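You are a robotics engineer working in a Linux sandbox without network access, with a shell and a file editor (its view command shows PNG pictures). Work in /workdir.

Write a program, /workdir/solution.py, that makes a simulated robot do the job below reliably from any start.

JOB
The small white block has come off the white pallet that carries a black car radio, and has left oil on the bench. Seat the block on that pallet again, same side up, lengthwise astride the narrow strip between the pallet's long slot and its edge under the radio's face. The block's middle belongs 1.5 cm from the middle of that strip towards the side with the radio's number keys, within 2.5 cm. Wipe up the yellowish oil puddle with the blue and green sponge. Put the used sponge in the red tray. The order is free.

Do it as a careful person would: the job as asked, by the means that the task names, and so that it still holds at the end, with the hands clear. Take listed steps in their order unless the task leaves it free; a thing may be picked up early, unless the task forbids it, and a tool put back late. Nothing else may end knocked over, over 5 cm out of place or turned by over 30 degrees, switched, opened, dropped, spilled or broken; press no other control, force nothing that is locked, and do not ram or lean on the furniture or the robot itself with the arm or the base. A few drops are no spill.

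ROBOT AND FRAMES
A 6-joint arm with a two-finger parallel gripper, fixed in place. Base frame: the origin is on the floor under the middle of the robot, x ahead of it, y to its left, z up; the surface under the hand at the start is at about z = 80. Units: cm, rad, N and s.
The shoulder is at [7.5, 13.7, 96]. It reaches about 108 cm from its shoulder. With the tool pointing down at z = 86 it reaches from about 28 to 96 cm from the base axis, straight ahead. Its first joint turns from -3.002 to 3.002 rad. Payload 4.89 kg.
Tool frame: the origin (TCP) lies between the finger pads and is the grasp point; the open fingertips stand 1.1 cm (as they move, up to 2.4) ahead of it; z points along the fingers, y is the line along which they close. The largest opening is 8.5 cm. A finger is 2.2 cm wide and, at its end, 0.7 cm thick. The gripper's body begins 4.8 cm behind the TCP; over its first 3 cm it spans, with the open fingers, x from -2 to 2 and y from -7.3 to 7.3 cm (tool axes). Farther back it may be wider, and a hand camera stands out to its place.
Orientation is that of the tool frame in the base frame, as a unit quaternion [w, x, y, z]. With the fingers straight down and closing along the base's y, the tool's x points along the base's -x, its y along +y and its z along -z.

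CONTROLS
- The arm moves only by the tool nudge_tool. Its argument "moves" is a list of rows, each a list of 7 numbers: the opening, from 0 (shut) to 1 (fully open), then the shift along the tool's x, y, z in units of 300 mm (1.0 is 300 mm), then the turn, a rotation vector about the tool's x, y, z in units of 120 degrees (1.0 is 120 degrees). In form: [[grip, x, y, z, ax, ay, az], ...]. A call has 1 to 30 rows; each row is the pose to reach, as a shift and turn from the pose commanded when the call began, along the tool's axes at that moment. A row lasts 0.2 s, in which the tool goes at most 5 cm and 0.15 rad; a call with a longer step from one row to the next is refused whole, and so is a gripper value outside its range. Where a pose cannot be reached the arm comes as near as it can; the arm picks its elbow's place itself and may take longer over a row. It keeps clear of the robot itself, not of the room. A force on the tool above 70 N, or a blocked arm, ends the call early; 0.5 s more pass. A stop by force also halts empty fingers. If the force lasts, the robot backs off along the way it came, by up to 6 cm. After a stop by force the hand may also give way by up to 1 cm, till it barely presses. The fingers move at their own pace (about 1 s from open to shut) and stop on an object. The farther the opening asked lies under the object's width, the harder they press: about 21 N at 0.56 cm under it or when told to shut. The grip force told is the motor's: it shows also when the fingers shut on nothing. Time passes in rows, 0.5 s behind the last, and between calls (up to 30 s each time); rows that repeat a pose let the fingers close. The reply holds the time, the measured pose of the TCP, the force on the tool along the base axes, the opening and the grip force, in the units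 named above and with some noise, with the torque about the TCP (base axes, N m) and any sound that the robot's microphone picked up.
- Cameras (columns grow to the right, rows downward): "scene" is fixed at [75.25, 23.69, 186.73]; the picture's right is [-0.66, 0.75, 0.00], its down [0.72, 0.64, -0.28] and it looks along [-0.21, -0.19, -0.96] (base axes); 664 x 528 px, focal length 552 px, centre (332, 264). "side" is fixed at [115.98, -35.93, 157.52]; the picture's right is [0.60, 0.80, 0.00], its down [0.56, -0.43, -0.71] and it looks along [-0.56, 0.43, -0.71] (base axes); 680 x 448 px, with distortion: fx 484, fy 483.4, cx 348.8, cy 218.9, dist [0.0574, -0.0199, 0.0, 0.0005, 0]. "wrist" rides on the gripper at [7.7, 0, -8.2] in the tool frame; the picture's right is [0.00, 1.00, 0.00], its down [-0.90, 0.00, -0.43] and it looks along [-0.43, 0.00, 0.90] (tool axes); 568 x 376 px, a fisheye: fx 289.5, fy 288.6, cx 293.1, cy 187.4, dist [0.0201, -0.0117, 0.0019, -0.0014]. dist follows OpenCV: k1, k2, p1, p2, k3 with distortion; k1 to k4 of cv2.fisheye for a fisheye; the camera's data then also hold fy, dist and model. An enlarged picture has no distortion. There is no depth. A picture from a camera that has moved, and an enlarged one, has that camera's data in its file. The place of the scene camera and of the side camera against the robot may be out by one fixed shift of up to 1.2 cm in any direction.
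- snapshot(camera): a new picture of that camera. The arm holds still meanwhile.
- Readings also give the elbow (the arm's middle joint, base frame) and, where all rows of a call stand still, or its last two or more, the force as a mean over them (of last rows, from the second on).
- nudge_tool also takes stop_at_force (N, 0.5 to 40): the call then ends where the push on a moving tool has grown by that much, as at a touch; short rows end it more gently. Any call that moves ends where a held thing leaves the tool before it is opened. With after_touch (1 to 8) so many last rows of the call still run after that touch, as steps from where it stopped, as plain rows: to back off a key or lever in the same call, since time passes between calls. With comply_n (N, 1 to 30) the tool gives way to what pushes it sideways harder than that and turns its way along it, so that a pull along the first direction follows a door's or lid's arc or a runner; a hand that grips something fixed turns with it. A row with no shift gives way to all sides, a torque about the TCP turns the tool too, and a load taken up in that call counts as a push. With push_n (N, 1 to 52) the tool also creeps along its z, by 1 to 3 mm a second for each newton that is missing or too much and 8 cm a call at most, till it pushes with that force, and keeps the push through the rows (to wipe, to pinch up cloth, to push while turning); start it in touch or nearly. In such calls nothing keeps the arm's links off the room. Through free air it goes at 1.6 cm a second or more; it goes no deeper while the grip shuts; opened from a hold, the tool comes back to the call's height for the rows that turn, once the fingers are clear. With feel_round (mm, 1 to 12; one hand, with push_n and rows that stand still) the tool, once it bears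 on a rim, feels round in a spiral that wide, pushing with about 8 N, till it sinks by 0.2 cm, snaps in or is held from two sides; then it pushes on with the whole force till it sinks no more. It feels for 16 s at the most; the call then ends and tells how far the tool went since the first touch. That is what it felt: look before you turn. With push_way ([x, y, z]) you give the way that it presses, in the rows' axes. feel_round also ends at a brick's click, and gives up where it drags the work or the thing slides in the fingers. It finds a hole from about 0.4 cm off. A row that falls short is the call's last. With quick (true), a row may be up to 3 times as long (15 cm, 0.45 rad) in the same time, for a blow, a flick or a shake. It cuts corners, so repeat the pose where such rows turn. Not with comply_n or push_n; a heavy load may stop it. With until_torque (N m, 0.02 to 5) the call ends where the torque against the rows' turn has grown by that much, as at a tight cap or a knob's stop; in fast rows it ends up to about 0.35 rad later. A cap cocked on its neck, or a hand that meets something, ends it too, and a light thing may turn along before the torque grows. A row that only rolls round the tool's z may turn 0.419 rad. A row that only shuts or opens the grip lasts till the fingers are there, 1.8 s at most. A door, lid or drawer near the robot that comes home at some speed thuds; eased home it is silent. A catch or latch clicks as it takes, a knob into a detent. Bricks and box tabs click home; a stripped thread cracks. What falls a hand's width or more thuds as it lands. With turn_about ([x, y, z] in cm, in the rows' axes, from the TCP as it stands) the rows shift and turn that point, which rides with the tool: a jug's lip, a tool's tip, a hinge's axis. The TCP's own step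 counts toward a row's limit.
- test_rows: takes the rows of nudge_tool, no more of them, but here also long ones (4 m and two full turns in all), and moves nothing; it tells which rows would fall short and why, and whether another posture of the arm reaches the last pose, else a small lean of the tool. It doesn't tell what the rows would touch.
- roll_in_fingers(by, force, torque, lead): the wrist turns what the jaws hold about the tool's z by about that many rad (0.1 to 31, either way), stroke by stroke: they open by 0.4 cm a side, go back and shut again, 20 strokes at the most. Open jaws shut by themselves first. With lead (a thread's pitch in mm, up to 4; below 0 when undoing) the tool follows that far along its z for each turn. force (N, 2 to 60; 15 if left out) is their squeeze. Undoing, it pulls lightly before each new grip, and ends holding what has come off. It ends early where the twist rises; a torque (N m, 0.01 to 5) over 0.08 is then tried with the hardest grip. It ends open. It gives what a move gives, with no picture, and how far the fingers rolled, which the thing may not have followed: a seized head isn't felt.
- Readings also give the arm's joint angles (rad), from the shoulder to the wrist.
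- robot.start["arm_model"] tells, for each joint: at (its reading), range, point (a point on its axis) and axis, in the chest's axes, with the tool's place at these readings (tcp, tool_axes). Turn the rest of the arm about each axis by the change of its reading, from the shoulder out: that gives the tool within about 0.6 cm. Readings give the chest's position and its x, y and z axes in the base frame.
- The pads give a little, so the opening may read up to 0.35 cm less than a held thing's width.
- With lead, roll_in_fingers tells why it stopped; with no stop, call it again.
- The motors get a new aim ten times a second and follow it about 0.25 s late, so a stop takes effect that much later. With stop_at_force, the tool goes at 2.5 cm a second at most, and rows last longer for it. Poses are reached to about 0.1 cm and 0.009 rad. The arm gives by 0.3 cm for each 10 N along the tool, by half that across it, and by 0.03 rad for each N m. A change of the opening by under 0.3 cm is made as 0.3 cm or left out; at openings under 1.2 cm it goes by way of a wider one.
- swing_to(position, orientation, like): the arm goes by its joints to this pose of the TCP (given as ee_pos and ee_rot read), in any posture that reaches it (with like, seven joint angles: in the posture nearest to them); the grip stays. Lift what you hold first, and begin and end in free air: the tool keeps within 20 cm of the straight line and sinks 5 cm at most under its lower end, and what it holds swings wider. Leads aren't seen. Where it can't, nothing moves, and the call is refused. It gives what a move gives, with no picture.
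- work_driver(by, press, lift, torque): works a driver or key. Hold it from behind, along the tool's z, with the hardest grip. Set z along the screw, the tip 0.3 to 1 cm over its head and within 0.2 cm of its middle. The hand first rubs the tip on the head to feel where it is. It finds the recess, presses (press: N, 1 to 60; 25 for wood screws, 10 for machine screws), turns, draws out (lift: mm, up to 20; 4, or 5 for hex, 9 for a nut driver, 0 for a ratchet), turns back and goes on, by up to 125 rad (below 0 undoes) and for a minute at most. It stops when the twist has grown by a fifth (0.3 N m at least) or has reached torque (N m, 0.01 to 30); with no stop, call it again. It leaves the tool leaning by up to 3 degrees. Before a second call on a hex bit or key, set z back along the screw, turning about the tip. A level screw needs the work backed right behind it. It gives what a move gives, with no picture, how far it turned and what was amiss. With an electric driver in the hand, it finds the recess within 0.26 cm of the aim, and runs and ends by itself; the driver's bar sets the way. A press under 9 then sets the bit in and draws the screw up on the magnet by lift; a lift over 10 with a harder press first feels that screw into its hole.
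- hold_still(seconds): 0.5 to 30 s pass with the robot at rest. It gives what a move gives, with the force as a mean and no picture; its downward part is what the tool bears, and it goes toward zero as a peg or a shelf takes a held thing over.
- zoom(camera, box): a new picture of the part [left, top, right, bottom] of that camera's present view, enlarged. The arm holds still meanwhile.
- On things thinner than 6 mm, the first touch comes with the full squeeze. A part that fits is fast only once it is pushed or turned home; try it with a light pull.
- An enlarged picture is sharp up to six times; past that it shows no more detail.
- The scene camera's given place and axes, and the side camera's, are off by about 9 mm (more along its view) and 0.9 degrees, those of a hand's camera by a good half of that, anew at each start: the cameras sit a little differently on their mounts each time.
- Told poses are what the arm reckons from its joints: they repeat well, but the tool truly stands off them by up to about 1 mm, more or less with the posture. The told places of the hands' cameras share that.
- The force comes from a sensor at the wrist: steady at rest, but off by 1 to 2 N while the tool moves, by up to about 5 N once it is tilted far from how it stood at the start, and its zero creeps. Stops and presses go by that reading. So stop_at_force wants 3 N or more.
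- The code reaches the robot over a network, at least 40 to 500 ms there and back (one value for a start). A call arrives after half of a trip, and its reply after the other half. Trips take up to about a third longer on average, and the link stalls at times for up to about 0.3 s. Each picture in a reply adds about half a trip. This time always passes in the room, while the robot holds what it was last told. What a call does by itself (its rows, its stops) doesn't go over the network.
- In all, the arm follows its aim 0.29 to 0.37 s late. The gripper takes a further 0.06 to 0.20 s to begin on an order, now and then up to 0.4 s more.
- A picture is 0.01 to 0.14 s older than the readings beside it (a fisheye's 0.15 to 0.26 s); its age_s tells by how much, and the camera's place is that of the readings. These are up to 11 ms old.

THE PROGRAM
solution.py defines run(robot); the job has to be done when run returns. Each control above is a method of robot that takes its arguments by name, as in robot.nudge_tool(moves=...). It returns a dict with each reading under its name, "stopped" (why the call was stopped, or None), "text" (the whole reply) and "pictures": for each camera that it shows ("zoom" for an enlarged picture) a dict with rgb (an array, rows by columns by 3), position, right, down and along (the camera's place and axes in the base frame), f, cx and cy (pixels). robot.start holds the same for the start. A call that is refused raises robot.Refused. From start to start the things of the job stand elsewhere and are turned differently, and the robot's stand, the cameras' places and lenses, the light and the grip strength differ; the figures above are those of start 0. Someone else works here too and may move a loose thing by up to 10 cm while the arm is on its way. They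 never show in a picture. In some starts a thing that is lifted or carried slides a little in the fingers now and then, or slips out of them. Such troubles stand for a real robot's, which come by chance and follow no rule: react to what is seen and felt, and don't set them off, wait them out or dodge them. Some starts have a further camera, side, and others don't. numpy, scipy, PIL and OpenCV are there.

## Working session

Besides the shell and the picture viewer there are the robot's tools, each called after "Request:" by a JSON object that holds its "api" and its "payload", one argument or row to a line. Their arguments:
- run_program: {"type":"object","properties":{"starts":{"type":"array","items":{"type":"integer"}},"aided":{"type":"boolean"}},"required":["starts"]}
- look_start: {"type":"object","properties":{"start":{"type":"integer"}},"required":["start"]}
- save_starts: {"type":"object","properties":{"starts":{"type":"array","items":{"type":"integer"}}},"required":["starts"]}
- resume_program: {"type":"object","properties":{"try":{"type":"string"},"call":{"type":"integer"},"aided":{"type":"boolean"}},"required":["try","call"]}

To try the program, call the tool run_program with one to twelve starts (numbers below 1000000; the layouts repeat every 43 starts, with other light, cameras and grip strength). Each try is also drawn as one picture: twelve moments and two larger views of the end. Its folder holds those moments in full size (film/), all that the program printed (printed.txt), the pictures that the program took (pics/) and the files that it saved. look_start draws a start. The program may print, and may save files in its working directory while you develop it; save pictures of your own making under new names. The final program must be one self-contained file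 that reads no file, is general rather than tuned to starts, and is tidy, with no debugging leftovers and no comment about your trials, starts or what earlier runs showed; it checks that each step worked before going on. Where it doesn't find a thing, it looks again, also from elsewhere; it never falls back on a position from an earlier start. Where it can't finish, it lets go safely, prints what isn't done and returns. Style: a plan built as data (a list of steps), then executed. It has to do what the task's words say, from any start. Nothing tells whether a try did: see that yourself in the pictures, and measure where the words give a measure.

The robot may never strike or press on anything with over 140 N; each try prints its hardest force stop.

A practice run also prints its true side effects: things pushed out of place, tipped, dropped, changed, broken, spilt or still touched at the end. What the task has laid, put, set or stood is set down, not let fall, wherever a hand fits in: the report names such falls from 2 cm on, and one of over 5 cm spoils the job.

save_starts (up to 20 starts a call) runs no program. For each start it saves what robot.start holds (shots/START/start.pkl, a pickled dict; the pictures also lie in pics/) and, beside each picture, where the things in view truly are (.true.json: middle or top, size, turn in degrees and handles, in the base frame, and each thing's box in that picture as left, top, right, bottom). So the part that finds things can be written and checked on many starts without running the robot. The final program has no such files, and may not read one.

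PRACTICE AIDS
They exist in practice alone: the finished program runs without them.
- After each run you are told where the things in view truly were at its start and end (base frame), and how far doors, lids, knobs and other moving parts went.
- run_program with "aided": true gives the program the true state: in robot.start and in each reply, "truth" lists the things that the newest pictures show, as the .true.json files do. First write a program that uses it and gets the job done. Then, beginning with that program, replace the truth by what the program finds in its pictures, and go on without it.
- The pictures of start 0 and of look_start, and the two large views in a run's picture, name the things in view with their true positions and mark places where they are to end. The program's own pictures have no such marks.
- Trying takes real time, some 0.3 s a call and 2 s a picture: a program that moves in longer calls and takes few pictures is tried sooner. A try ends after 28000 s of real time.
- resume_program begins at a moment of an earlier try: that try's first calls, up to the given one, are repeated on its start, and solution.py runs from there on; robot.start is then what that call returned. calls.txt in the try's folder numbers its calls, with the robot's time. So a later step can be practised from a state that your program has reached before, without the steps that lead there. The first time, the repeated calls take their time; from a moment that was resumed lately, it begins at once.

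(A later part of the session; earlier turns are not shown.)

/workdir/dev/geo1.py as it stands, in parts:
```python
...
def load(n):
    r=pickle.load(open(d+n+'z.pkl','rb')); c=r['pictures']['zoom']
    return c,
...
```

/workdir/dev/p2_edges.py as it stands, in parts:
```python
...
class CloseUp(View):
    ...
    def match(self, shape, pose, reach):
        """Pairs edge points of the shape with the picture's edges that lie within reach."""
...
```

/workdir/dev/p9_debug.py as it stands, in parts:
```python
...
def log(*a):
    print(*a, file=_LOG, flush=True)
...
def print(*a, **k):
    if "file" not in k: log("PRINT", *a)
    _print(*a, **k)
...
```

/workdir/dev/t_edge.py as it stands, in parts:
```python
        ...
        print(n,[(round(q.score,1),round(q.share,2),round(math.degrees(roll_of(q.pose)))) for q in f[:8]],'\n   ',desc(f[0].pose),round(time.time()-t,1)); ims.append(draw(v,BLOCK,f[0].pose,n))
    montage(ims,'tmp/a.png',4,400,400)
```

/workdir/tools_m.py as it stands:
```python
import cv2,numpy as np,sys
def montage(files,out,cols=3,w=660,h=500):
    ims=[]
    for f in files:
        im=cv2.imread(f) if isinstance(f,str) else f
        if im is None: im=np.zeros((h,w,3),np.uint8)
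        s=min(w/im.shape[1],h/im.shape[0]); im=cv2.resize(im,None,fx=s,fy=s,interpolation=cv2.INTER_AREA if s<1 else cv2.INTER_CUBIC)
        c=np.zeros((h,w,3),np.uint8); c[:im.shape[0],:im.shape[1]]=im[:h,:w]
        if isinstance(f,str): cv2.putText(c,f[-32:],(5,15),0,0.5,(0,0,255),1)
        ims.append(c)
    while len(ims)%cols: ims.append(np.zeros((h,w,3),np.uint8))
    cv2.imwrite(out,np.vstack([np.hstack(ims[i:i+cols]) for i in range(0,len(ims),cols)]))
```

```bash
        for spot in self.hand.sightings(spot_puddles):
            top = Overhead(self.hand.view_from_above(spot.position), Grid((*spot.position[:2], BENCH), 18, 0.15))
            puddles = [puddle for puddle in spot_puddles(top) if puddle.score > 0.15]
            log("puddles", [(round(p.score, 2), np.round(p.position, 1), np.round(np.ptp(p.detail, axis=0), 1)) for p in puddles])
            if puddles:
                self.puddle = self.oil = max(puddles, key=lambda puddle: puddle.score).detail
                return
        raise Setback("the oil puddle was not found")

    def pose_beside_puddle(self):
        """A pose from which the camera sees the puddle's place past the sponge in the fingers."""
        middle = np.array([*self.puddle.mean(axis=0), self.arm.pose[2, 3]])
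        options = []
        for yaw, side in product(np.arange(0, math.tau, math.pi / 6), (12.0, -12.0)):
            pose = tool_pose(place(level(middle, yaw), (4.5, side, 0)), yaw)
            pose = self.hand.raised(pose, BENCH + 2.5, self.arm.opening, self.hand.load)
            change = self.arm.posture(pose) - self.arm.posture(self.arm.pose)
            cost = 0.2 * abs(change[3]) + 0.03 * np.linalg.norm(pose[:3, 3] - self.arm.pose[:3, 3])
            cost += 0.2 * max(-42 - self.room.from_seat(pose[:3, 3])[0], 0)
            options.append((cost + self.hand.risk([pose], self.arm.opening, self.hand.load), pose))
        return cheapest(options, "look at the wiped place")

    def oil_is_gone(self):
        if self.puddle is None:
            self.find_puddle()
            self.find_tray()
            return False
        middle = np.array([*self.puddle.mean(axis=0), BENCH])
        if self.hand.load.name:
            self.hand.travel(self.pose_beside_puddle())
            view = self.hand.wide_view()
        else:
            view = self.hand.view_from_above(middle)
        grid = Grid(middle, 16, 0.15)
        top = Overhead(view, grid)
        place_of_puddle = cv2.fillConvexPoly(np.zeros(grid.shape, np.uint8),
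                                             np.round(grid.pixels(self.puddle)).astype(np.int32), 1) > 0
        left = grid.morph(top.oil(), cv2.MORPH_OPEN, 0.45) & grid.morph(place_of_puddle, cv2.MORPH_DILATE, 6.0)
        log("oil left", round(left.sum() * grid.cell ** 2, 2), "seen", round(top.seen[place_of_puddle].mean(), 2))
        if left.sum() * grid.cell ** 2 > 0.3:
            self.oil = grid.points[left][:, :2]
            return False
        return top.seen[place_of_puddle].mean() > 0.85

    def sponge_grip(self, sponge):
        """The tool pose that takes the sponge across its width, and how wide to open for it."""
        options = []
        for flip, along, spare, lean in product((0, math.pi), (0, 1, -1, 2, -2), (2.5, 1.2, 0.6), (0, 0.2, -0.2)):
            cost = 0.2 * abs(along) + 0.2 * (2.5 - spare) + 3 * abs(lean)
            pose = tool_pose(place(sponge.pose, (along, 0, 3.1)), yaw_of(sponge.pose) + flip, lean)
            cost += 0.1 * abs(self.arm.posture(pose)[3])
            if all(cost < option[0] for option in options):
                opening = min(sponge.size[1] + spare, FULL_OPENING)
                way = [pose, drawn_back(pose, 8.0)]
                cost += self.hand.risk(way, opening, NO_LOAD._replace(ignore=("sponge", "oil")))
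                if self.tray is not None and self.inside_tray(sponge.pose[:3, 3]):
                    cost = 0.0 if self.arm.reaches(way) else math.inf
                    cost += 0.1 * abs(along) - min(self.tray_clearance(place(pose, hand_points(opening))), 0.3)
                options.append((cost, (pose, opening)))
        return cheapest(options, "take the sponge")

    def take_sponge(self):
        if self.hand.load.name:
            return
        first = self.find_sponge()
        grip, opening = self.sponge_grip(first)
        self.hand.travel(drawn_back(grip, 8.0))
        sponge = self.fit_sponge(self.hand.wide_view(), first.pose[:3, 3])
        if sponge is None or np.linalg.norm(sponge.pose[:3, 3] - first.pose[:3, 3]) > 2.0:
            raise Setback("the sponge is no longer where it was")
        grip, opening = self.sponge_grip(sponge)
        self.arm.move(drawn_back(grip, 8.0))
        if opening < FULL_OPENING:
            self.arm.jaws(opening)
        self.arm.move(drawn_back(grip, 3.5))
        self.hold, self.size = np.linalg.inv(grip) @ sponge.pose, sponge.size
        self.hand.grasp(grip, 0.75 * self.size[1], sponge_load(self.hold, self.size))
        self.arm.move(shifted(self.arm.pose, 2.0 * UP), pace=1.0)

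    def plan_strokes(self):
        """The tool's way to and fro over the oil, with the sponge's long side leading."""
        options = []
        for yaw in np.arange(0, math.tau, math.pi / 12):
            across, along = self.oil @ heading(yaw)[:2], self.oil @ heading(yaw + math.pi / 2)[:2]
            spare = max(np.ptp(across) - self.size[0] + 2.0, 0)
            lanes = (across.min() + across.max()) / 2 + np.linspace(-spare, spare, 3) / 2
            ends = along.min() - self.size[1] / 2 - 0.7, along.max() + self.size[1] / 2 + 0.7
            for first, last in (ends, ends[::-1]):
                stops = [(lanes[0], first), (lanes[0], last), (lanes[2], last), (lanes[2], first),
                         (lanes[1], first), (lanes[1], last)]
                way = [level((0, 0, BENCH), yaw) @ frame((x, y, 0)) @ np.linalg.inv(self.hold) for x, y in stops]
                change = self.arm.posture(way[0]) - self.arm.posture(self.arm.pose)
                cost = 0.1 * abs(change[3]) + 0.01 * np.linalg.norm(way[0][:3, 3] - self.arm.pose[:3, 3])
                cost += 0.1 * spare + 0.2 * max(-46 - min(self.room.from_seat(pose[:3, 3])[0] for pose in way), 0)
                cost += self.hand.risk(self.arm.between(way[1::-1] + way[2:4], 2.0, 0.2), self.arm.opening, self.hand.load)
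                options.append((cost, way))
        return cheapest(options, "wipe")

    def wipe(self):
        way = self.plan_strokes()
        self.hand.travel(shifted(way[0], 2.0 * UP))
        if self.hand.lower(BENCH) > 1.9:
            raise Setback("the sponge met something above the bench")
        for pose in way[1:]:
            self.arm.move(shifted(pose, UP * (self.arm.pose[2, 3] - pose[2, 3])), pace=1.0, push_n=self.PRESSURE)
        self.arm.move(shifted(way[-1], 2.0 * UP), pace=1.0)

    def inside_tray(self, position):
        return (abs(place(np.linalg.inv(self.tray), position)[:2]) < np.array(TRAY_SIZE[:2]) / 2).all()

    def tray_clearance(self, points):
        """How far points over the tray keep from its walls."""
        local = place(np.linalg.inv(self.tray), points)
        inward = (np.array(TRAY_SIZE[:2]) / 2 - TRAY_WALL - abs(local[:, :2])).min(axis=1)
        return np.maximum(inward, local[:, 2] - TRAY_SIZE[2]).min()

    def pose_over_tray(self):
        """The pose from which the sponge sinks into the tray with the most room and the least lean."""
        points = np.vstack([hand_points(self.size[1] + 0.6), self.hand.load.points])
        points = points[points[:, 2] > -9]
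        upright = self.hold[:3, :3].T
        options = []
        for lean, turn, x, y in product(np.arange(0, 0.65, 0.08), np.arange(0, math.tau, math.pi / 12),
                                        (0, 1, -1, 2, -2, 3, -3), (0, 0.6, -0.6)):
            if any(lean - 1.2 >= option[0] for option in options[-1:]):
                break
            position = place(self.tray, (x, y, 0))
            pose = tool_pose_towards(position, yaw_of(self.tray) + turn, lean, self.arm.bearing(position))
            sponge = place(pose, self.hand.load.points)
            pose = shifted(pose, position - (*sponge.mean(axis=0)[:2], sponge[:, 2].min() - TRAY_WALL))
            cost = lean - min(self.tray_clearance(place(pose, points)), 1.2) + 0.02 * abs(x)
            if all(cost < option[0] for option in options[-1:]):
                pose = shifted(pose, UP * (TRAY_SIZE[2] + 1.7))
                cost += 0.03 * abs(self.arm.posture(pose) - self.arm.posture(self.arm.pose))[3]
                if all(cost < option[0] for option in options[-1:]) and self.arm.reaches([pose, shifted(pose, UP)]):
                    options.append((cost, pose))
        return cheapest(options, "reach into the tray")

    def carry_to_tray(self):
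        """Carries the sponge low until it is near the tray, then over it, and looks that it is still there."""
        if self.tray is None:
            raise Setback("the tray's place is not known")
        away = (self.arm.pose[:3, 3] - self.tray[:3, 3]) * (1, 1, 0)
        if np.linalg.norm(away) > 24:
            near = shifted(self.arm.pose, away * (19 / np.linalg.norm(away) - 1))
            if self.hand.risk([near], self.arm.opening, self.hand.load) == 0:
                self.hand.travel(near)
        for _ in range(3):
            self.hand.travel(self.pose_over_tray())
            tray = self.tray
            if not self.fit_tray(self.hand.wide_view(), tray[:3, 3]):
                break
            corners = box_points(TRAY_SIZE)
            gaps = np.linalg.norm(place(tray, corners)[:, None] - place(self.tray, corners), axis=2).min(axis=1)
            if gaps.max() < 1.0:
                self.tray = tray
                return
        self.tray = None
        raise Setback("the tray is no longer where it was")

    def lay_sponge_down(self):
        height = self.hand.lower(BENCH + TRAY_WALL)
        log("sponge down at", round(height, 2))
        if height > 2.2:
            raise Setback("the sponge caught on the tray's rim")
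        self.hand.last_seen[spot_sponges] = self.tray[:3, 3]
        self.hand.release(self.size[1] + 0.6)
        self.arm.move(shifted(self.arm.pose, UP * (TRAY_SIZE[2] + 1.7)), pace=1.0)
        self.hand.withdraw()

    def sponge_is_in_tray(self):
        if self.hand.load.name:
            return False
        view = self.find_tray()
        grid = Grid((*self.tray[:2, 3], BENCH + TRAY_SIZE[2]), 16, 0.2)
        sponge = grid.morph(Overhead(view, grid).sponge, cv2.MORPH_OPEN, 1.0)
        beyond = (abs(place(np.linalg.inv(self.tray), grid.points)[..., :2]) - np.array(TRAY_SIZE[:2]) / 2).max(axis=2)
        within, over = ((sponge & part).sum() * grid.cell ** 2 for part in (beyond < 0.3, abs(beyond - 1) < 0.7))
        log("sponge in tray", round(within, 1), round(over, 1))
        return within > 15 and over < 1.5


# ---------------------------------------------------------------- the plan

Step = namedtuple("Step", "goal holds actions tries")


def make_plan(hand):
    """Each step has a check and the actions that are repeated until that check holds."""
    block, sponge = BlockWork(hand), SpongeWork(hand)
    pallet = Step("the pallet is measured", block.pallet_is_measured,
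                  [block.find_pallet, block.measure_pallet], 3)
    seat = Step("the block is seated on the pallet", block.block_is_seated,
                [block.take_block, block.carry_block, block.set_block_down], 12)
    wipe = Step("the oil is wiped up", sponge.oil_is_gone,
                [sponge.take_sponge, sponge.wipe], 7)
    stow = Step("the sponge lies in the red tray", sponge.sponge_is_in_tray,
                [sponge.take_sponge, sponge.carry_to_tray, sponge.lay_sponge_down], 6)
    return [pallet, seat, wipe, stow]


def carry_out(step, hand):
    for tries_left in range(step.tries, -1, -1):
        try:
            if step.holds():
                return True
            for action in step.actions if tries_left else ():
                action()
        except (Setback, hand.robot.Refused) as setback:
            print(f"setback: {setback}")
            with suppress(Setback, hand.robot.Refused):
                hand.let_go()
    return False


def run(robot):
    hand = Hand(robot)
    results = {step.goal: carry_out(step, hand) for step in make_plan(hand)}
    with suppress(Setback, robot.Refused):
        hand.let_go()
    for goal, done in results.items():
        print(f"{'done' if done else 'NOT done'}: {goal}")
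E
cat > dev/p9_debug.py <<'E'


import time as _time
_LOG = open("log.txt", "w")
def log(*a):
    print(*a, file=_LOG, flush=True)
def describe(p):
    if p[2, 2] < 0:
        return "%s yaw %.2f lean %.2f side %.2f" % (np.round(p[:3, 3], 2), *tool_angles(p))
    return "%s yaw %.1f" % (np.round(p[:3, 3], 2), math.degrees(yaw_of(p)))
def describe_block(p):
    return "%s yaw %.1f roll %.1f pitch %.1f" % (np.round(place(p, BLOCK.middle), 2), math.degrees(wrap(yaw_of(p) - math.pi / 2)), math.degrees(roll_of(p)), math.degrees(p[2, 1]))
class _Spy:
    def __init__(s, robot): s.r = robot; s.n = 0; s.pics = 0
    def __getattr__(s, k):
        f = getattr(s.r, k)
        if k not in ("nudge_tool", "snapshot", "zoom", "hold_still"): return f
        def g(**kw):
            r = f(**kw); s.n += 1
            if k in ("snapshot", "zoom"):
                import pickle
                s.pics += 1
                pickle.dump({"pictures": r["pictures"], "truth": r.get("truth")}, open("p%02d.pkl" % s.pics, "wb"))
                log("PIC", s.pics, "call", s.n, k, kw, [(t["name"][:8], t.get("centre"), t.get("yaw"), t.get("tilt")) for t in r.get("truth") or [] if t["name"] in ("small white edge block", "sponge", "reject tray")])
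            elif k == "nudge_tool" and (r["stopped"] or "stop_at_force" in kw or "push_n" in kw or "ound" in r["text"]):
                log("   call", s.n, "t", r["time_s"], "F", r["ft_force"], [l for l in r["text"].splitlines() if "ound" in l])
            return r
        return g
_run = run
_print = print
def print(*a, **k):
    if "file" not in k: log("PRINT", *a)
    _print(*a, **k)
def run(robot):
    t = _time.process_time()
    _run(_Spy(robot))
    log("cpu", _time.process_time() - t)
E
cat > build.py <<'E'
import sys,re
parts=''.join(open(f'dev/{p}.py').read().rstrip('\n')+'\n\n' for p in ('p1_head','p2_edges','p3_arm','p4_job')).rstrip('\n')+'\n'
if 'final' in sys.argv: parts=''.join(l for l in parts.splitlines(True) if not re.match(r'\s*log\(',l))
else: parts+=open('dev/p9_debug.py').read()
open('solution.py','w').write(parts); compile(parts,'solution.py','exec'); print(len(parts.splitlines()),'lines')
E
sed -i 's/^from collections import namedtuple/from collections import namedtuple\nfrom contextlib import suppress/' dev/p1_head.py
python3 build.py; cd tmp; python3 - <<'E'
import sys,pickle,time; exec(open('../solution.py').read())
class R:
    class Refused(Exception): pass
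for i in (0,5,19):
    r=R(); r.start=pickle.load(open(f'../shots/{i}/start.pkl','rb')); h=Hand(r); a=h.arm
    print(a.shoulder,a.offset,a.hand_length,a.wrist_length,a.span,a.strain([a.pose]),r.start['joint angles'],a.posture(a.pose))
p=tool_pose((70,10,90),2.,.3,-.2); print(tool_angles(p),np.abs(a.blend(p,p,[.5])[0]-p).max(),p[:3,2],heading(2.))
t=time.time(); print(len(hand_points(5)),time.time()-t)
E
```

```text
1481 lines
[ 6.    0.   96.01] 13.4005691503779 24.206587976699737 9.995501615351165 80.70218798705453 (array([55.26922506]), array([-0.11094882])) [-0.112, -0.021, 0.0, 1.656, 1.635, 1.571, -0.112] [  0.16015496  50.04038769 111.73        -0.16015496   0.
   0.        ]
[6.0e+00 2.0e-02 9.6e+01] 13.395600446858483 24.206835025067637 10.004642868152198 80.70219198164924 (array([55.91943727]), array([-1.8954838])) [-1.895, 0.098, 0.0, 1.635, 1.733, 1.571, -1.895] [ -1.64704732  54.47829751 107.78         1.64704732   0.
   0.        ]
[ 5.990e+00 -2.000e-02  9.602e+01] 13.398673939393522 24.201303583730738 10.005317216640634 80.69537240831579 (array([54.99793739]), array([0.69239696])) [0.693, -0.155, 0.0, 1.667, 1.511, 1.569, 0.693] [ 9.98018449e-01  4.46335770e+01  1.16100000e+02 -9.98018449e-01
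 -1.99999933e-03  0.00000000e+00]
(2.0, np.float64(0.29999999999914967), np.float64(-0.19999999999943316)) 9.441891712924644e-13 [ 0.0557881   0.34835484 -0.93570112] [-0.41614684  0.90929743  0.        ]
366 0.00023794174194335938
```

Request:
{"api": "run_program", "payload": {
  "starts": [1],
  "aided": true
}}

```text
start 1: the program ran to its end; ended at 700 s after 474 calls; force stops 0; side effects: none; picture: runs/007_start1/film.png
truly, at the start (base frame, cm): small white edge block middle [95.4, 1.5, 80.9], turned 24.0 degrees; pallet front edge top [97.8, 16.8, 80.0], turned -45.0 degrees; sponge middle [45.3, 14.3, 81.6]; reject tray middle [86.6, -28.4, 82.7], turned -174.0 degrees; scan button middle [54.0, 28.8, 82.6], slid to -0.0 (shut 0.0, open 0.2); yellow code scanner middle [54.8, 27.9, 81.3], turned -45.0 degrees
truly, at the end (base frame, cm): small white edge block middle [97.9, 16.6, 80.9], turned -45.0 degrees; pallet front edge top [97.8, 16.8, 80.0], turned -45.0 degrees; sponge middle [73.8, 4.1, 81.6]; reject tray middle [86.6, -28.4, 82.7], turned -174.0 degrees; screwdriver bit middle [99.0, -18.8, 83.1], turned to -0.0 degrees (shut 0.0, open 360.0); screwdriver chuck middle [100.8, -20.6, 83.1], slid to -0.0 (shut 0.0, open 0.3); screwdriver direction slider middle [105.1, -24.9, 85.3], slid to 0.0 (shut 0.0, open 0.9); electric screwdriver middle [107.8, -27.6, 83.1], turned -45.0 degrees; green start button middle [112.1, -21.9, 86.6], slid to -0.0 (shut 0.0, open 0.4); steel screw dish middle [103.9, -11.3, 80.9], turned -45.0 degrees; red stop button middle [115.5, -25.2, 86.6], slid to -0.0 (shut 0.0, open 0.4); belt direction switch middle [119.1, -28.9, 87.0], turned to 45.0 degrees (shut -45.0, open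 45.0); belt speed dial middle [123.0, -32.8, 87.0], turned to 0.0 degrees (shut -135.0, open 135.0); main switch middle [126.0, -28.1, 87.0], turned to 90.0 degrees (shut 0.0, open 90.0)
truly, parts that move: scan button slides from 0 (shut) to 2 (open) mm: -0 at the start, -0 to -0 on the way, -0 at the end; radio power key slides from 0 (shut) to 1 (open) mm: -0 at the start, -0 to -0 on the way, -0 at the end; radio am key slides from 0 (shut) to 1 (open) mm: -0 at the start, -0 to -0 on the way, -0 at the end; radio upper left soft key slides from 0 (shut) to 1 (open) mm: -0 at the start, -0 to -0 on the way, -0 at the end; radio fm key slides from 0 (shut) to 1 (open) mm: -0 at the start, -0 to -0 on the way, -0 at the end; radio disc key slides from 0 (shut) to 1 (open) mm: -0 at the start, -0 to -0 on the way, -0 at the end; radio aux key slides from 0 (shut) to 1 (open) mm: -0 at the start, -0 to -0 on the way, -0 at the end; radio lower left soft key slides from 0 (shut) to 1 (open) mm: -0 at the start, -0 to -0 on the way, -0 at the end
setback: the tray is no longer where it was
setback: the tray is no longer where it was
setback: the tray is no longer where it was
setback: the tray is no longer where it was
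setback: the tray is no longer where it was
setback: the tray is no longer where it was
done: the pallet is measured
done: the block is seated on the pallet
done: the oil is wiped up
NOT done: the sponge lies in the red tray
```

```bash
cd /workdir; ls runs/007_start1 | head -20; cut -c1-260 runs/007_start1/log.txt | head -135; tail -1 runs/007_start1/log.txt
```

```text
calls.txt
film
film.png
log.txt
p01.pkl
p02.pkl
p03.pkl
p04.pkl
p05.pkl
p06.pkl
p07.pkl
p08.pkl
p09.pkl
p10.pkl
p11.pkl
p12.pkl
p13.pkl
p14.pkl
p15.pkl
p16.pkl
sighting spot_seats 0.75 [98.5 17.1 80. ]
choose look at it 0.3
choose get there 0.0
move 10 [ 91.44  17.83 104.13] yaw 0.80 lean 0.24 side -0.17 8.52 0.1 {} None
PIC 1 call 3 zoom {'camera': 'wrist', 'box': [178, 14, 406, 241]} [('small wh', [95.4, 1.5, 80.9], 24.0, 0), ('sponge', [45.3, 14.3, 81.6], None, None), ('reject t', [86.6, -28.4, 82.7], -174.0, 0)]
pallet 1.0 [98.33 17.64 80.39] yaw 44.8
choose look at it 0.45
choose get there 0.0
move 6 [92.79 18.6  92.94] yaw 1.49 lean 0.14 side -0.43 8.52 0.1 {} None
PIC 2 call 6 zoom {'camera': 'wrist', 'box': [163, 30, 420, 287]} [('small wh', [95.4, 1.5, 80.9], 24.0, 0), ('sponge', [45.3, 14.3, 81.6], None, None), ('reject t', [86.6, -28.4, 82.7], -174.0, 0)]
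pallet 1.0 [97.56 17.63 80.28] yaw 45.1
choose look at it 0.3
choose get there 0.0
move 8 [94.62 18.96 93.55] yaw 0.68 lean 0.26 side -0.14 8.52 0.1 {} None
PIC 3 call 9 zoom {'camera': 'wrist', 'box': [163, 32, 421, 289]} [('small wh', [95.4, 1.5, 80.9], 24.0, 0), ('sponge', [45.3, 14.3, 81.6], None, None), ('reject t', [86.6, -28.4, 82.7], -174.0, 0)]
pallet 1.0 [98.34 17.5  80.46] yaw 45.3
choose look at it 0.45
choose get there 0.0
move 8 [94.36 15.79 92.89] yaw -0.11 lean 0.28 side 0.36 8.52 0.1 {} None
PIC 4 call 12 zoom {'camera': 'wrist', 'box': [161, 31, 419, 289]} [('small wh', [95.4, 1.5, 80.9], 24.0, 0), ('sponge', [45.3, 14.3, 81.6], None, None), ('reject t', [86.6, -28.4, 82.7], -174.0, 0)]
pallet 1.0 [98.65 16.8  80.62] yaw 44.7
mount [-0.28 -0.91 -0.12] [ 0.001  -0.0002  0.0049] [97.9  16.77 79.98] yaw 44.7 0.64
sighting spot_blocks 0.13 [94.8  1.8 81. ]
choose look at it 0.15
choose get there 0.0
move 6 [ 91.6    1.64 101.81] yaw 0.01 lean 0.15 side 0.00 8.52 0.0 {} None
PIC 5 call 15 snapshot {'camera': 'wrist'} [('small wh', [95.4, 1.5, 80.9], 24.0, 0), ('sponge', [45.3, 14.3, 81.6], None, None), ('reject t', [86.6, -28.4, 82.7], -174.0, 0)]
PIC 6 call 17 zoom {'camera': 'wrist', 'box': [218, 66, 371, 220]} [('small wh', [95.4, 1.5, 80.9], 24.0, 0), ('sponge', [45.3, 14.3, 81.6], None, None), ('reject t', [86.6, -28.4, 82.7], -174.0, 0)]
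first look [94.8  1.8 81. ] [(np.float64(14.0), np.float64(0.96)), (np.float64(14.0), np.float64(0.95)), (np.float64(13.7), np.float64(0.95))]
choose look at it 0.15
choose get there 0.0
move 8 [93.42  1.5  92.91] yaw 0.82 lean 0.10 side -0.10 8.52 0.0 {} None
PIC 7 call 20 zoom {'camera': 'wrist', 'box': [228, 111, 361, 245]} [('small wh', [95.4, 1.5, 80.9], 24.0, 0), ('sponge', [45.3, 14.3, 81.6], None, None), ('reject t', [86.6, -28.4, 82.7], -174.0, 0)]
two looks [(np.float64(15.0), np.float64(0.98)), (np.float64(14.9), np.float64(0.98)), (np.float64(14.9), np.float64(0.98))] [95.39  1.58 80.77] yaw 24.1 roll 0.1 pitch -1.1
seated? -12.46 -9.03 -0.13 1.21
choose take the block 1.7
transfer 0.0 -0.12 [79.44  1.3  80.9 ] yaw -45.3 roll 0.1 pitch 0.0
choose get there 0.0
move 11 [95.47  1.36 86.9 ] yaw 1.99 lean -0.12 side 0.00 8.52 0.0 {} None
jaws 6.7 6.72 0.0
PIC 8 call 25 zoom {'camera': 'wrist', 'box': [219, 156, 373, 311]} [('small wh', [95.4, 1.5, 80.9], 24.0, 0), ('sponge', [45.3, 14.3, 81.6], None, None), ('reject t', [86.6, -28.4, 82.7], -174.0, 0)]
hover 0.98 [95.33  1.56 80.82] yaw 24.0 roll -0.2 pitch -0.2
move 3 [95.57  1.16 84.88] yaw 1.99 lean -0.12 side -0.00 6.72 0.0 {} None
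   call 27 t 38.2 F [-0.1, 0.2, 0.1] []
move 6 [95.64  0.86 82.35] yaw 1.99 lean -0.12 side -0.00 6.72 0.0 {'stop_at_force': 4.0} None
jaws 4.25 5.01 23.2
choose get there 0.0
   call 30 t 49.4 F [-0.6, 0.0, -0.5] []
move 20 [78.96  0.83 83.94] yaw 0.78 lean -0.12 side 0.01 5.01 23.4 {'stop_at_force': 12.0} None
   call 31 t 51.9 F [-0.3, 0.0, 0.2] []
move 9 [79.03  0.84 82.33] yaw 0.78 lean -0.12 side 0.01 5.01 23.2 {'stop_at_force': 4.0} stopped in row 9: the force on the tool changed by as much as was asked; the commanded pose now lies on the row's line, as far along as the tool got
set down at -0.14 [79.57  1.38 80.81] yaw -45.1 roll -0.1 pitch -0.1
jaws 6.2 6.2 0.1
move 6 [79.89  1.52 90.95] yaw 0.78 lean -0.12 side 0.01 6.2 0.0 {} None
jaws 8.5 8.52 0.1
choose look at it 0.0
choose get there 0.0
move 8 [ 79.55   1.34 102.  ] yaw 0.02 lean -0.01 side 0.00 8.52 0.0 {} None
PIC 9 call 39 snapshot {'camera': 'wrist'} [('small wh', [79.6, 1.3, 80.9], -45.0, 0), ('sponge', [45.3, 14.3, 81.6], None, None), ('reject t', [86.6, -28.4, 82.7], -174.0, 0)]
PIC 10 call 41 zoom {'camera': 'wrist', 'box': [218, 68, 371, 220]} [('small wh', [79.6, 1.3, 80.9], -45.0, 0), ('sponge', [45.3, 14.3, 81.6], None, None), ('reject t', [86.6, -28.4, 82.7], -174.0, 0)]
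first look [79.6  1.4 80.8] [(np.float64(14.3), np.float64(0.95)), (np.float64(14.3), np.float64(0.95)), (np.float64(14.3), np.float64(0.95))]
choose look at it 0.0
choose get there 0.0
move 8 [79.63  1.45 92.92] yaw 0.82 lean -0.00 side 0.00 8.52 0.0 {} None
PIC 11 call 44 zoom {'camera': 'wrist', 'box': [229, 110, 363, 243]} [('small wh', [79.6, 1.3, 80.9], -45.0, 0), ('sponge', [45.3, 14.3, 81.6], None, None), ('reject t', [86.6, -28.4, 82.7], -174.0, 0)]
two looks [(np.float64(13.9), np.float64(0.97)), (np.float64(13.9), np.float64(0.97)), (np.float64(13.9), np.float64(0.97))] [79.56  1.43 80.7 ] yaw -45.5 roll -1.1 pitch -1.1
seated? -23.81 1.99 -0.2 0.027
choose take the block 0.01
transfer 0.0 0.38 [94.7  13.61 82.5 ] yaw -45.3 roll -0.0 pitch 0.0
choose get there 0.0
move 5 [77.18 -0.95 86.7 ] yaw 0.78 lean 0.38 side -0.00 8.52 0.0 {} None
jaws 6.7 6.72 0.0
PIC 12 call 49 zoom {'camera': 'wrist', 'box': [222, 150, 371, 300]} [('small wh', [79.6, 1.3, 80.9], -45.0, 0), ('sponge', [45.3, 14.3, 81.6], None, None), ('reject t', [86.6, -28.4, 82.7], -174.0, 0)]
hover 0.96 [79.52  1.43 80.79] yaw -45.2 roll -0.7 pitch 0.1
move 2 [77.75 -0.3  84.82] yaw 0.78 lean 0.38 side -0.00 6.72 0.1 {} None
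   call 51 t 76.6 F [1.0, 0.0, 0.2] []
move 5 [78.39  0.27 82.57] yaw 0.78 lean 0.38 side -0.00 6.72 0.1 {'stop_at_force': 4.0} None
jaws 4.25 5.01 23.4
choose get there 0.0
   call 54 t 87.8 F [1.0, -0.6, -0.1] []
move 20 [90.84  9.81 84.26] yaw 0.78 lean 0.37 side -0.00 5.01 23.4 {'stop_at_force': 12.0} None
   call 55 t 90.1 F [1.0, -0.2, 0.1] []
move 4 [93.63 12.43 84.26] yaw 0.78 lean 0.37 side -0.00 5.01 23.2 {'stop_at_force': 12.0} None
PIC 13 call 57 zoom {'camera': 'wrist', 'box': [204, 183, 392, 371]} [('small wh', [94.8, 13.5, 82.5], -45.0, 1), ('sponge', [45.3, 14.3, 81.6], None, None), ('reject t', [86.6, -28.4, 82.7], -174.0, 0)]
hold 1.0 [94.77 13.66 82.43] yaw -44.8 roll 0.1 pitch 0.2 expected [94.76 13.57 82.46] yaw -45.2 roll -0.2 pitch 0.1
   call 58 t 93.9 F [0.9, 0.2, 0.2] []
move 8 [96.2  15.04 83.79] yaw 0.77 lean 0.36 side -0.00 5.01 23.6 {'stop_at_force': 6.0} None
   call 59 t 95.4 F [1.1, -0.1, 0.0] []
move 4 [96.7  15.46 83.55] yaw 0.78 lean 0.36 side -0.01 5.01 23.8 {'stop_at_force': 4.0} None
   call 60 t 97.0 F [1.2, -0.2, 0.7] []
move 6 [96.69 15.44 83.02] yaw 0.78 lean 0.36 side -0.01 5.01 23.9 {'stop_at_force': 4.0} stopped in row 5: the force on the tool changed by as much as was asked; the commanded pose now lies on the row's line, as far along as the tool got
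set down at 0.28 [97.84 16.65 81.19] yaw -45.2 roll 0.0 pitch -0.2
jaws 6.2 6.24 0.1
move 6 [94.48 13.41 91.1 ] yaw 0.77 lean 0.36 side -0.01 6.24 0.2 {} None
jaws 8.5 8.52 0.1
choose look at it 0.3
choose get there 0.0
move 6 [ 91.64  15.48 101.05] yaw 0.18 lean 0.30 side 0.01 8.52 0.1 {} None
PIC 14 call 68 snapshot {'camera': 'wrist'} [('small wh', [97.9, 16.5, 81.1], -45.0, 10), ('sponge', [45.3, 14.3, 81.6], None, None), ('reject t', [86.6, -28.4, 82.7], -174.0, 0)]
PIC 15 call 70 zoom {'camera': 'wrist', 'box': [217, 67, 371, 221]} [('small wh', [97.9, 16.5, 81.1], -45.0, 10), ('sponge', [45.3, 14.3, 81.6], None, None), ('reject t', [86.6, -28.4, 82.7], -174.0, 0)]
first look [97.8 16.6 81.2] [(np.float64(12.4), np.float64(0.9)), (np.float64(12.4), np.float64(0.9)), (np.float64(12.1), np.float64(0.89))]
choose look at it 0.15
choose get there 0.0
move 8 [96.14 16.34 92.88] yaw 0.98 lean 0.10 side -0.11 8.52 0.0 {} None
PIC 16 call 73 zoom {'camera': 'wrist', 'box': [229, 110, 362, 244]} [('small wh', [97.9, 16.5, 81.1], -45.0, 10), ('sponge', [45.3, 14.3, 81.6], None, None), ('reject t', [86.6, -28.4, 82.7], -174.0, 0)]
two looks [(np.float64(12.9), np.float64(0.91)), (np.float64(12.5), np.float64(0.92)), (np.float64(12.4), np.float64(0.92))] [97.88 16.64 81.01] yaw -48.2 roll 6.9 pitch -6.0
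seated? -0.22 -0.17 0.12 0.17
choose take the block 0.36
transfer 0.0 0.24 [94.7  13.61 82.5 ] yaw -45.3 roll -0.0 pitch 0.0
choose get there 0.0
move 5 [96.04 15.02 87.52] yaw 0.73 lean 0.24 side 0.00 8.52 0.1 {} None
jaws 6.7 6.72 0.0
PIC 17 call 78 zoom {'camera': 'wrist', 'box': [221, 150, 370, 298]} [('small wh', [97.9, 16.5, 81.1], -45.0, 10), ('sponge', [45.3, 14.3, 81.6], None, None), ('reject t', [86.6, -28.4, 82.7], -174.0, 0)]
hover 0.96 [97.9  16.64 80.98] yaw -47.6 roll 6.8 pitch -4.5
move 2 [96.37 15.24 85.66] yaw 0.74 lean 0.24 side 0.00 6.72 0.1 {} None
   call 80 t 121.7 F [0.9, 0.3, 0.2] []
move 6 [96.84 15.66 83.25] yaw 0.74 lean 0.24 side -0.00 6.72 0.2 {'stop_at_force': 4.0} None
jaws 4.25 5.04 23.2
choose get there 0.0
   call 83 t 127.9 F [1.6, 0.1, 0.1] []
move 8 [93.67 12.31 84.57] yaw 0.78 lean 0.35 side 0.07 5.04 23.5 {'stop_at_force': 12.0} None
PIC 18 call 85 zoom {'camera': 'wrist', 'box': [205, 180, 390, 365]} [('small wh', [94.7, 13.6, 82.5], -43.0, 5), ('sponge', [45.3, 14.3, 81.6], None, None), ('reject t', [86.6, -28.4, 82.7], -174.0, 0)]
hold 0.9 [94.55 13.37 82.75] yaw -53.9 roll -3.8 pitch -2.6 expected [94.75 13.63 82.47] yaw -45.3 roll 0.2 pitch -0.0
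   call 86 t 131.8 F [0.6, -0.8, -0.1] []
move 9 [96.73 15.07 83.74] yaw 0.91 lean 0.30 side 0.13 5.04 23.4 {'stop_at_force': 6.0} None
   call 87 t 133.2 F [0.8, -0.3, -0.3] []
move 4 [97.01 15.27 83.82] yaw 0.91 lean 0.30 side 0.13 5.01 22.4 {'stop_at_force': 4.0} stopped in row 4: the force on the tool changed by as much as was asked; the commanded pose now lies on the row's line, as far along as the tool got
   call 88 t 134.6 F [0.0, -0.6, 0.6] []
move 7 [96.99 15.21 83.42] yaw 0.91 lean 0.30 side 0.13 5.01 22.7 {'stop_at_force': 4.0} stopped in row 4: the force on the tool changed by as much as was asked; the commanded pose now lies on the row's line, as far along as the tool got
set down at 0.66 [97.57 16.36 81.57] yaw -45.3 roll -0.2 pitch 0.1
jaws 6.2 6.24 0.1
move 6 [96.27 12.62 91.54] yaw 0.91 lean 0.30 side 0.13 6.24 0.1 {} None
jaws 8.5 8.52 0.0
choose look at it 0.15
choose get there 0.0
cpu 44.999855891
```

```bash
cd /workdir; cat > show.py <<'E'
import sys,re,pickle,glob
sys.path.insert(0,'.')
from tools_m import montage
import cv2,numpy as np
d=glob.glob(f'runs/{int(sys.argv[1]):03d}_*')[0]
if len(sys.argv)>2 and sys.argv[2]=='p':
    ims=[]
    for n in sys.argv[3:]:
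        p=list(pickle.load(open(f'{d}/p{int(n):02d}.pkl','rb'))['pictures'].values())[0]; im=np.ascontiguousarray(p['rgb'][...,::-1]); cv2.putText(im,n,(5,30),0,1,(0,0,255),2); ims.append(im)
    c=min(len(ims),3 if len(ims)<=9 else 4); montage(ims,'tmp/a.png',c,500 if c<4 else 420,500 if max(i.shape[0] for i in ims)>400 and c<4 else 420 if c==4 else 335)
else:
    for l in open(f'{d}/log.txt'):
        l=re.sub(r'np.float\d+\(([^)]*)\)',r'\1',l.rstrip()); l=l.replace("{'camera': 'wrist'}",'').replace('the force on the tool changed by as much as was asked; the commanded pose now lies on the row\'s line, as far along as the tool got','TOUCH').replace("'stop_at_force'",'g')
        l=re.sub(r"\{'camera': 'wrist', 'box': [^}]*\}",'',l).replace(', None, None','').replace("'small wh', ",'B').replace("'sponge', ",'S').replace("'reject t', ",'T')
        if 'all' not in sys.argv and (re.match(r'choose (get|look).* 0\.\d+$',l) or l.startswith('jaws 8.5') or (l.startswith('move') and l.endswith('None') and 'push' not in l) or (l.startswith('   call') and l.endswith('[]'))): continue
        print(l[:210])
E
python3 show.py 7 | sed -n '/PIC 19/,$p' | head -75; python3 show.py 7 p 13 15 16 17 18 20
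```

```text
PIC 19 call 96 snapshot  [(B[97.7, 16.6, 81.1], -38.0, 10), (S[45.3, 14.3, 81.6]), (T[86.6, -28.4, 82.7], -174.0, 0)]
PIC 20 call 98 zoom  [(B[97.7, 16.6, 81.1], -38.0, 10), (S[45.3, 14.3, 81.6]), (T[86.6, -28.4, 82.7], -174.0, 0)]
first look [97.6 16.4 81.6] [(13.2, 0.92), (11.8, 0.88), (9.8, 0.75)]
PIC 21 call 101 zoom  [(B[97.7, 16.6, 81.1], -38.0, 10), (S[45.3, 14.3, 81.6]), (T[86.6, -28.4, 82.7], -174.0, 0)]
two looks [(12.5, 0.91), (12.4, 0.92), (12.2, 0.91)] [97.63 16.67 81.13] yaw -38.0 roll 7.3 pitch 1.6
seated? -0.38 0.13 0.24 0.182
choose take the block 0.41
transfer 0.0 0.32 [94.7  13.61 82.5 ] yaw -45.3 roll -0.0 pitch 0.0
jaws 6.7 6.72 0.1
PIC 22 call 106 zoom  [(B[97.7, 16.6, 81.1], -38.0, 10), (S[45.3, 14.3, 81.6]), (T[86.6, -28.4, 82.7], -174.0, 0)]
hover 0.9 [97.64 16.68 81.09] yaw -38.0 roll 6.6 pitch 1.5
jaws 4.25 5.01 22.7
PIC 23 call 113 zoom  [(B[94.7, 13.5, 82.4], -45.0, 3), (S[45.3, 14.3, 81.6]), (T[86.6, -28.4, 82.7], -174.0, 0)]
hold 0.99 [94.64 13.62 82.36] yaw -44.6 roll 2.3 pitch 0.1 expected [94.68 13.59 82.44] yaw -45.6 roll -0.2 pitch 0.0
move 7 [96.58 15.4  82.85] yaw 0.77 lean 0.47 side -0.03 5.01 23.1 {g: 4.0} stopped in row 7: TOUCH
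set down at 0.14 [97.88 16.72 81.05] yaw -45.0 roll 0.1 pitch 0.2
jaws 6.2 6.2 0.0
PIC 24 call 124 snapshot  [(B[97.9, 16.5, 80.9], -46.0, 0), (S[45.3, 14.3, 81.6]), (T[86.6, -28.4, 82.7], -174.0, 0)]
PIC 25 call 126 zoom  [(B[97.9, 16.5, 80.9], -46.0, 0), (S[45.3, 14.3, 81.6]), (T[86.6, -28.4, 82.7], -174.0, 0)]
first look [97.9 16.7 81.1] [(13.8, 0.94), (13.5, 0.93), (12.5, 0.9)]
PIC 26 call 129 zoom  [(B[97.9, 16.5, 80.9], -46.0, 0), (S[45.3, 14.3, 81.6]), (T[86.6, -28.4, 82.7], -174.0, 0)]
two looks [(13.5, 0.93), (13.0, 0.94), (13.0, 0.94)] [97.88 16.65 80.94] yaw -48.3 roll -4.1 pitch -4.9
seated? -0.04 -0.15 0.05 0.122
choose take the block 0.01
transfer 0.0 0.43 [94.7  13.61 82.5 ] yaw -45.3 roll -0.0 pitch 0.0
jaws 6.7 6.72 0.0
PIC 27 call 134 zoom  [(B[97.9, 16.5, 80.9], -46.0, 0), (S[45.3, 14.3, 81.6]), (T[86.6, -28.4, 82.7], -174.0, 0)]
hover 0.81 [97.93 16.66 80.9 ] yaw -48.0 roll -4.8 pitch -3.7
jaws 4.25 5.04 23.2
PIC 28 call 141 zoom  [(B[94.8, 13.6, 82.5], -44.0, 3), (S[45.3, 14.3, 81.6]), (T[86.6, -28.4, 82.7], -174.0, 0)]
hold 0.94 [94.79 13.78 82.38] yaw -46.4 roll -2.6 pitch 1.9 expected [94.73 13.66 82.51] yaw -45.5 roll 0.3 pitch -0.0
move 6 [96.74 15.45 83.55] yaw 0.79 lean 0.30 side 0.03 5.04 22.5 {g: 4.0} stopped in row 6: TOUCH
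set down at 0.21 [97.82 16.77 81.12] yaw -45.1 roll 0.0 pitch 0.1
jaws 6.2 6.24 0.0
PIC 29 call 152 snapshot  [(B[97.8, 16.6, 81.1], -45.0, 10), (S[45.3, 14.3, 81.6]), (T[86.6, -28.4, 82.7], -174.0, 0)]
PIC 30 call 154 zoom  [(B[97.8, 16.6, 81.1], -45.0, 10), (S[45.3, 14.3, 81.6]), (T[86.6, -28.4, 82.7], -174.0, 0)]
first look [97.8 16.8 81.1] [(12.7, 0.91), (12.7, 0.91), (9.6, 0.81)]
PIC 31 call 157 zoom  [(B[97.8, 16.6, 81.1], -45.0, 10), (S[45.3, 14.3, 81.6]), (T[86.6, -28.4, 82.7], -174.0, 0)]
two looks [(12.6, 0.93), (12.6, 0.9), (12.6, 0.93)] [97.74 16.67 81.11] yaw -44.5 roll 7.3 pitch 0.4
seated? -0.3 0.04 0.22 0.129
choose take the block 0.33
transfer 0.0 0.23 [94.7  13.61 82.5 ] yaw -45.3 roll -0.0 pitch 0.0
jaws 6.7 6.72 0.0
PIC 32 call 162 zoom  [(B[97.8, 16.6, 81.1], -45.0, 10), (S[45.3, 14.3, 81.6]), (T[86.6, -28.4, 82.7], -174.0, 0)]
hover 0.95 [97.76 16.68 81.06] yaw -44.5 roll 6.8 pitch 0.4
jaws 4.25 5.01 22.9
PIC 33 call 169 zoom  [(B[94.7, 13.6, 82.5], -45.0, 3), (S[45.3, 14.3, 81.6]), (T[86.6, -28.4, 82.7], -174.0, 0)]
hold 0.95 [94.67 13.73 82.4 ] yaw -45.3 roll 2.2 pitch -0.0 expected [94.72 13.59 82.5 ] yaw -45.3 roll -0.0 pitch 0.1
move 7 [96.57 15.43 82.8 ] yaw 0.78 lean 0.39 side -0.02 5.01 23.6 {g: 4.0} stopped in row 7: TOUCH
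set down at -0.07 [97.8  16.74 80.84] yaw -45.3 roll -0.1 pitch -0.2
jaws 6.2 6.2 0.0
PIC 34 call 180 snapshot  [(B[97.8, 16.6, 80.9], -45.0, 0), (S[45.3, 14.3, 81.6]), (T[86.6, -28.4, 82.7], -174.0, 0)]
PIC 35 call 182 zoom  [(B[97.8, 16.6, 80.9], -45.0, 0), (S[45.3, 14.3, 81.6]), (T[86.6, -28.4, 82.7], -174.0, 0)]
first look [97.8 16.7 80.8] [(13.5, 0.93), (13.3, 0.93), (12.7, 0.91)]
PIC 36 call 185 zoom  [(B[97.8, 16.6, 80.9], -45.0, 0), (S[45.3, 14.3, 81.6]), (T[86.6, -28.4, 82.7], -174.0, 0)]
two looks [(13.1, 0.92), (12.8, 0.94), (12.4, 0.92)] [97.9  16.78 80.78] yaw -48.1 roll -5.5 pitch -5.0
seated? 0.08 -0.08 -0.11 0.137
choose take the block 0.01
transfer 0.0 0.46 [94.7  13.61 82.5 ] yaw -45.3 roll -0.0 pitch 0.0
jaws 6.7 6.72 0.0
PIC 37 call 190 zoom  [(B[97.8, 16.6, 80.9], -45.0, 0), (S[45.3, 14.3, 81.6]), (T[86.6, -28.4, 82.7], -174.0, 0)]
hover 0.81 [97.87 16.75 80.84] yaw -47.6 roll -5.3 pitch -4.6
jaws 4.25 5.04 23.7
PIC 38 call 197 zoom  [(B[94.6, 13.6, 82.6], -44.0, 7), (S[45.3, 14.3, 81.6]), (T[86.6, -28.4, 82.7], -174.0, 0)]
hold 0.9 [94.76 13.63 82.37] yaw -53.8 roll 5.1 pitch -0.6 expected [94.66 13.5  82.51] yaw -45.1 roll -0.0 pitch 0.2
move 7 [96.61 14.95 83.38] yaw 0.92 lean 0.45 side 0.08 5.04 23.1 {g: 4.0} stopped in row 6: TOUCH
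set down at 0.26 [97.82 16.71 81.17] yaw -45.0 roll -0.2 pitch -0.1
jaws 6.2 6.2 0.0
PIC 39 call 208 snapshot  [(B[97.6, 16.5, 81.1], -35.0, 10), (S[45.3, 14.3, 81.6]), (T[86.6, -28.4, 82.7], -174.0, 0)]
PIC 40 call 210 zoom  [(B[97.6, 16.5, 81.1], -35.0, 10), (S[45.3, 14.3, 81.6]), (T[86.6, -28.4, 82.7], -174.0, 0)]
first look [97.8 16.7 81.2] [(12.8, 0.91), (11.8, 0.88), (11.4, 0.86)]
PIC 41 call 213 zoom  [(B[97.6, 16.5, 81.1], -35.0, 10), (S[45.3, 14.3, 81.6]), (T[86.6, -28.4, 82.7], -174.0, 0)]
two looks [(13.8, 0.94), (13.8, 0.94), (13.8, 0.94)] [97.51 16.57 81.19] yaw -35.0 roll 7.7 pitch 2.1
seated? -0.55 0.14 0.3 0.228
choose take the block 0.41
```

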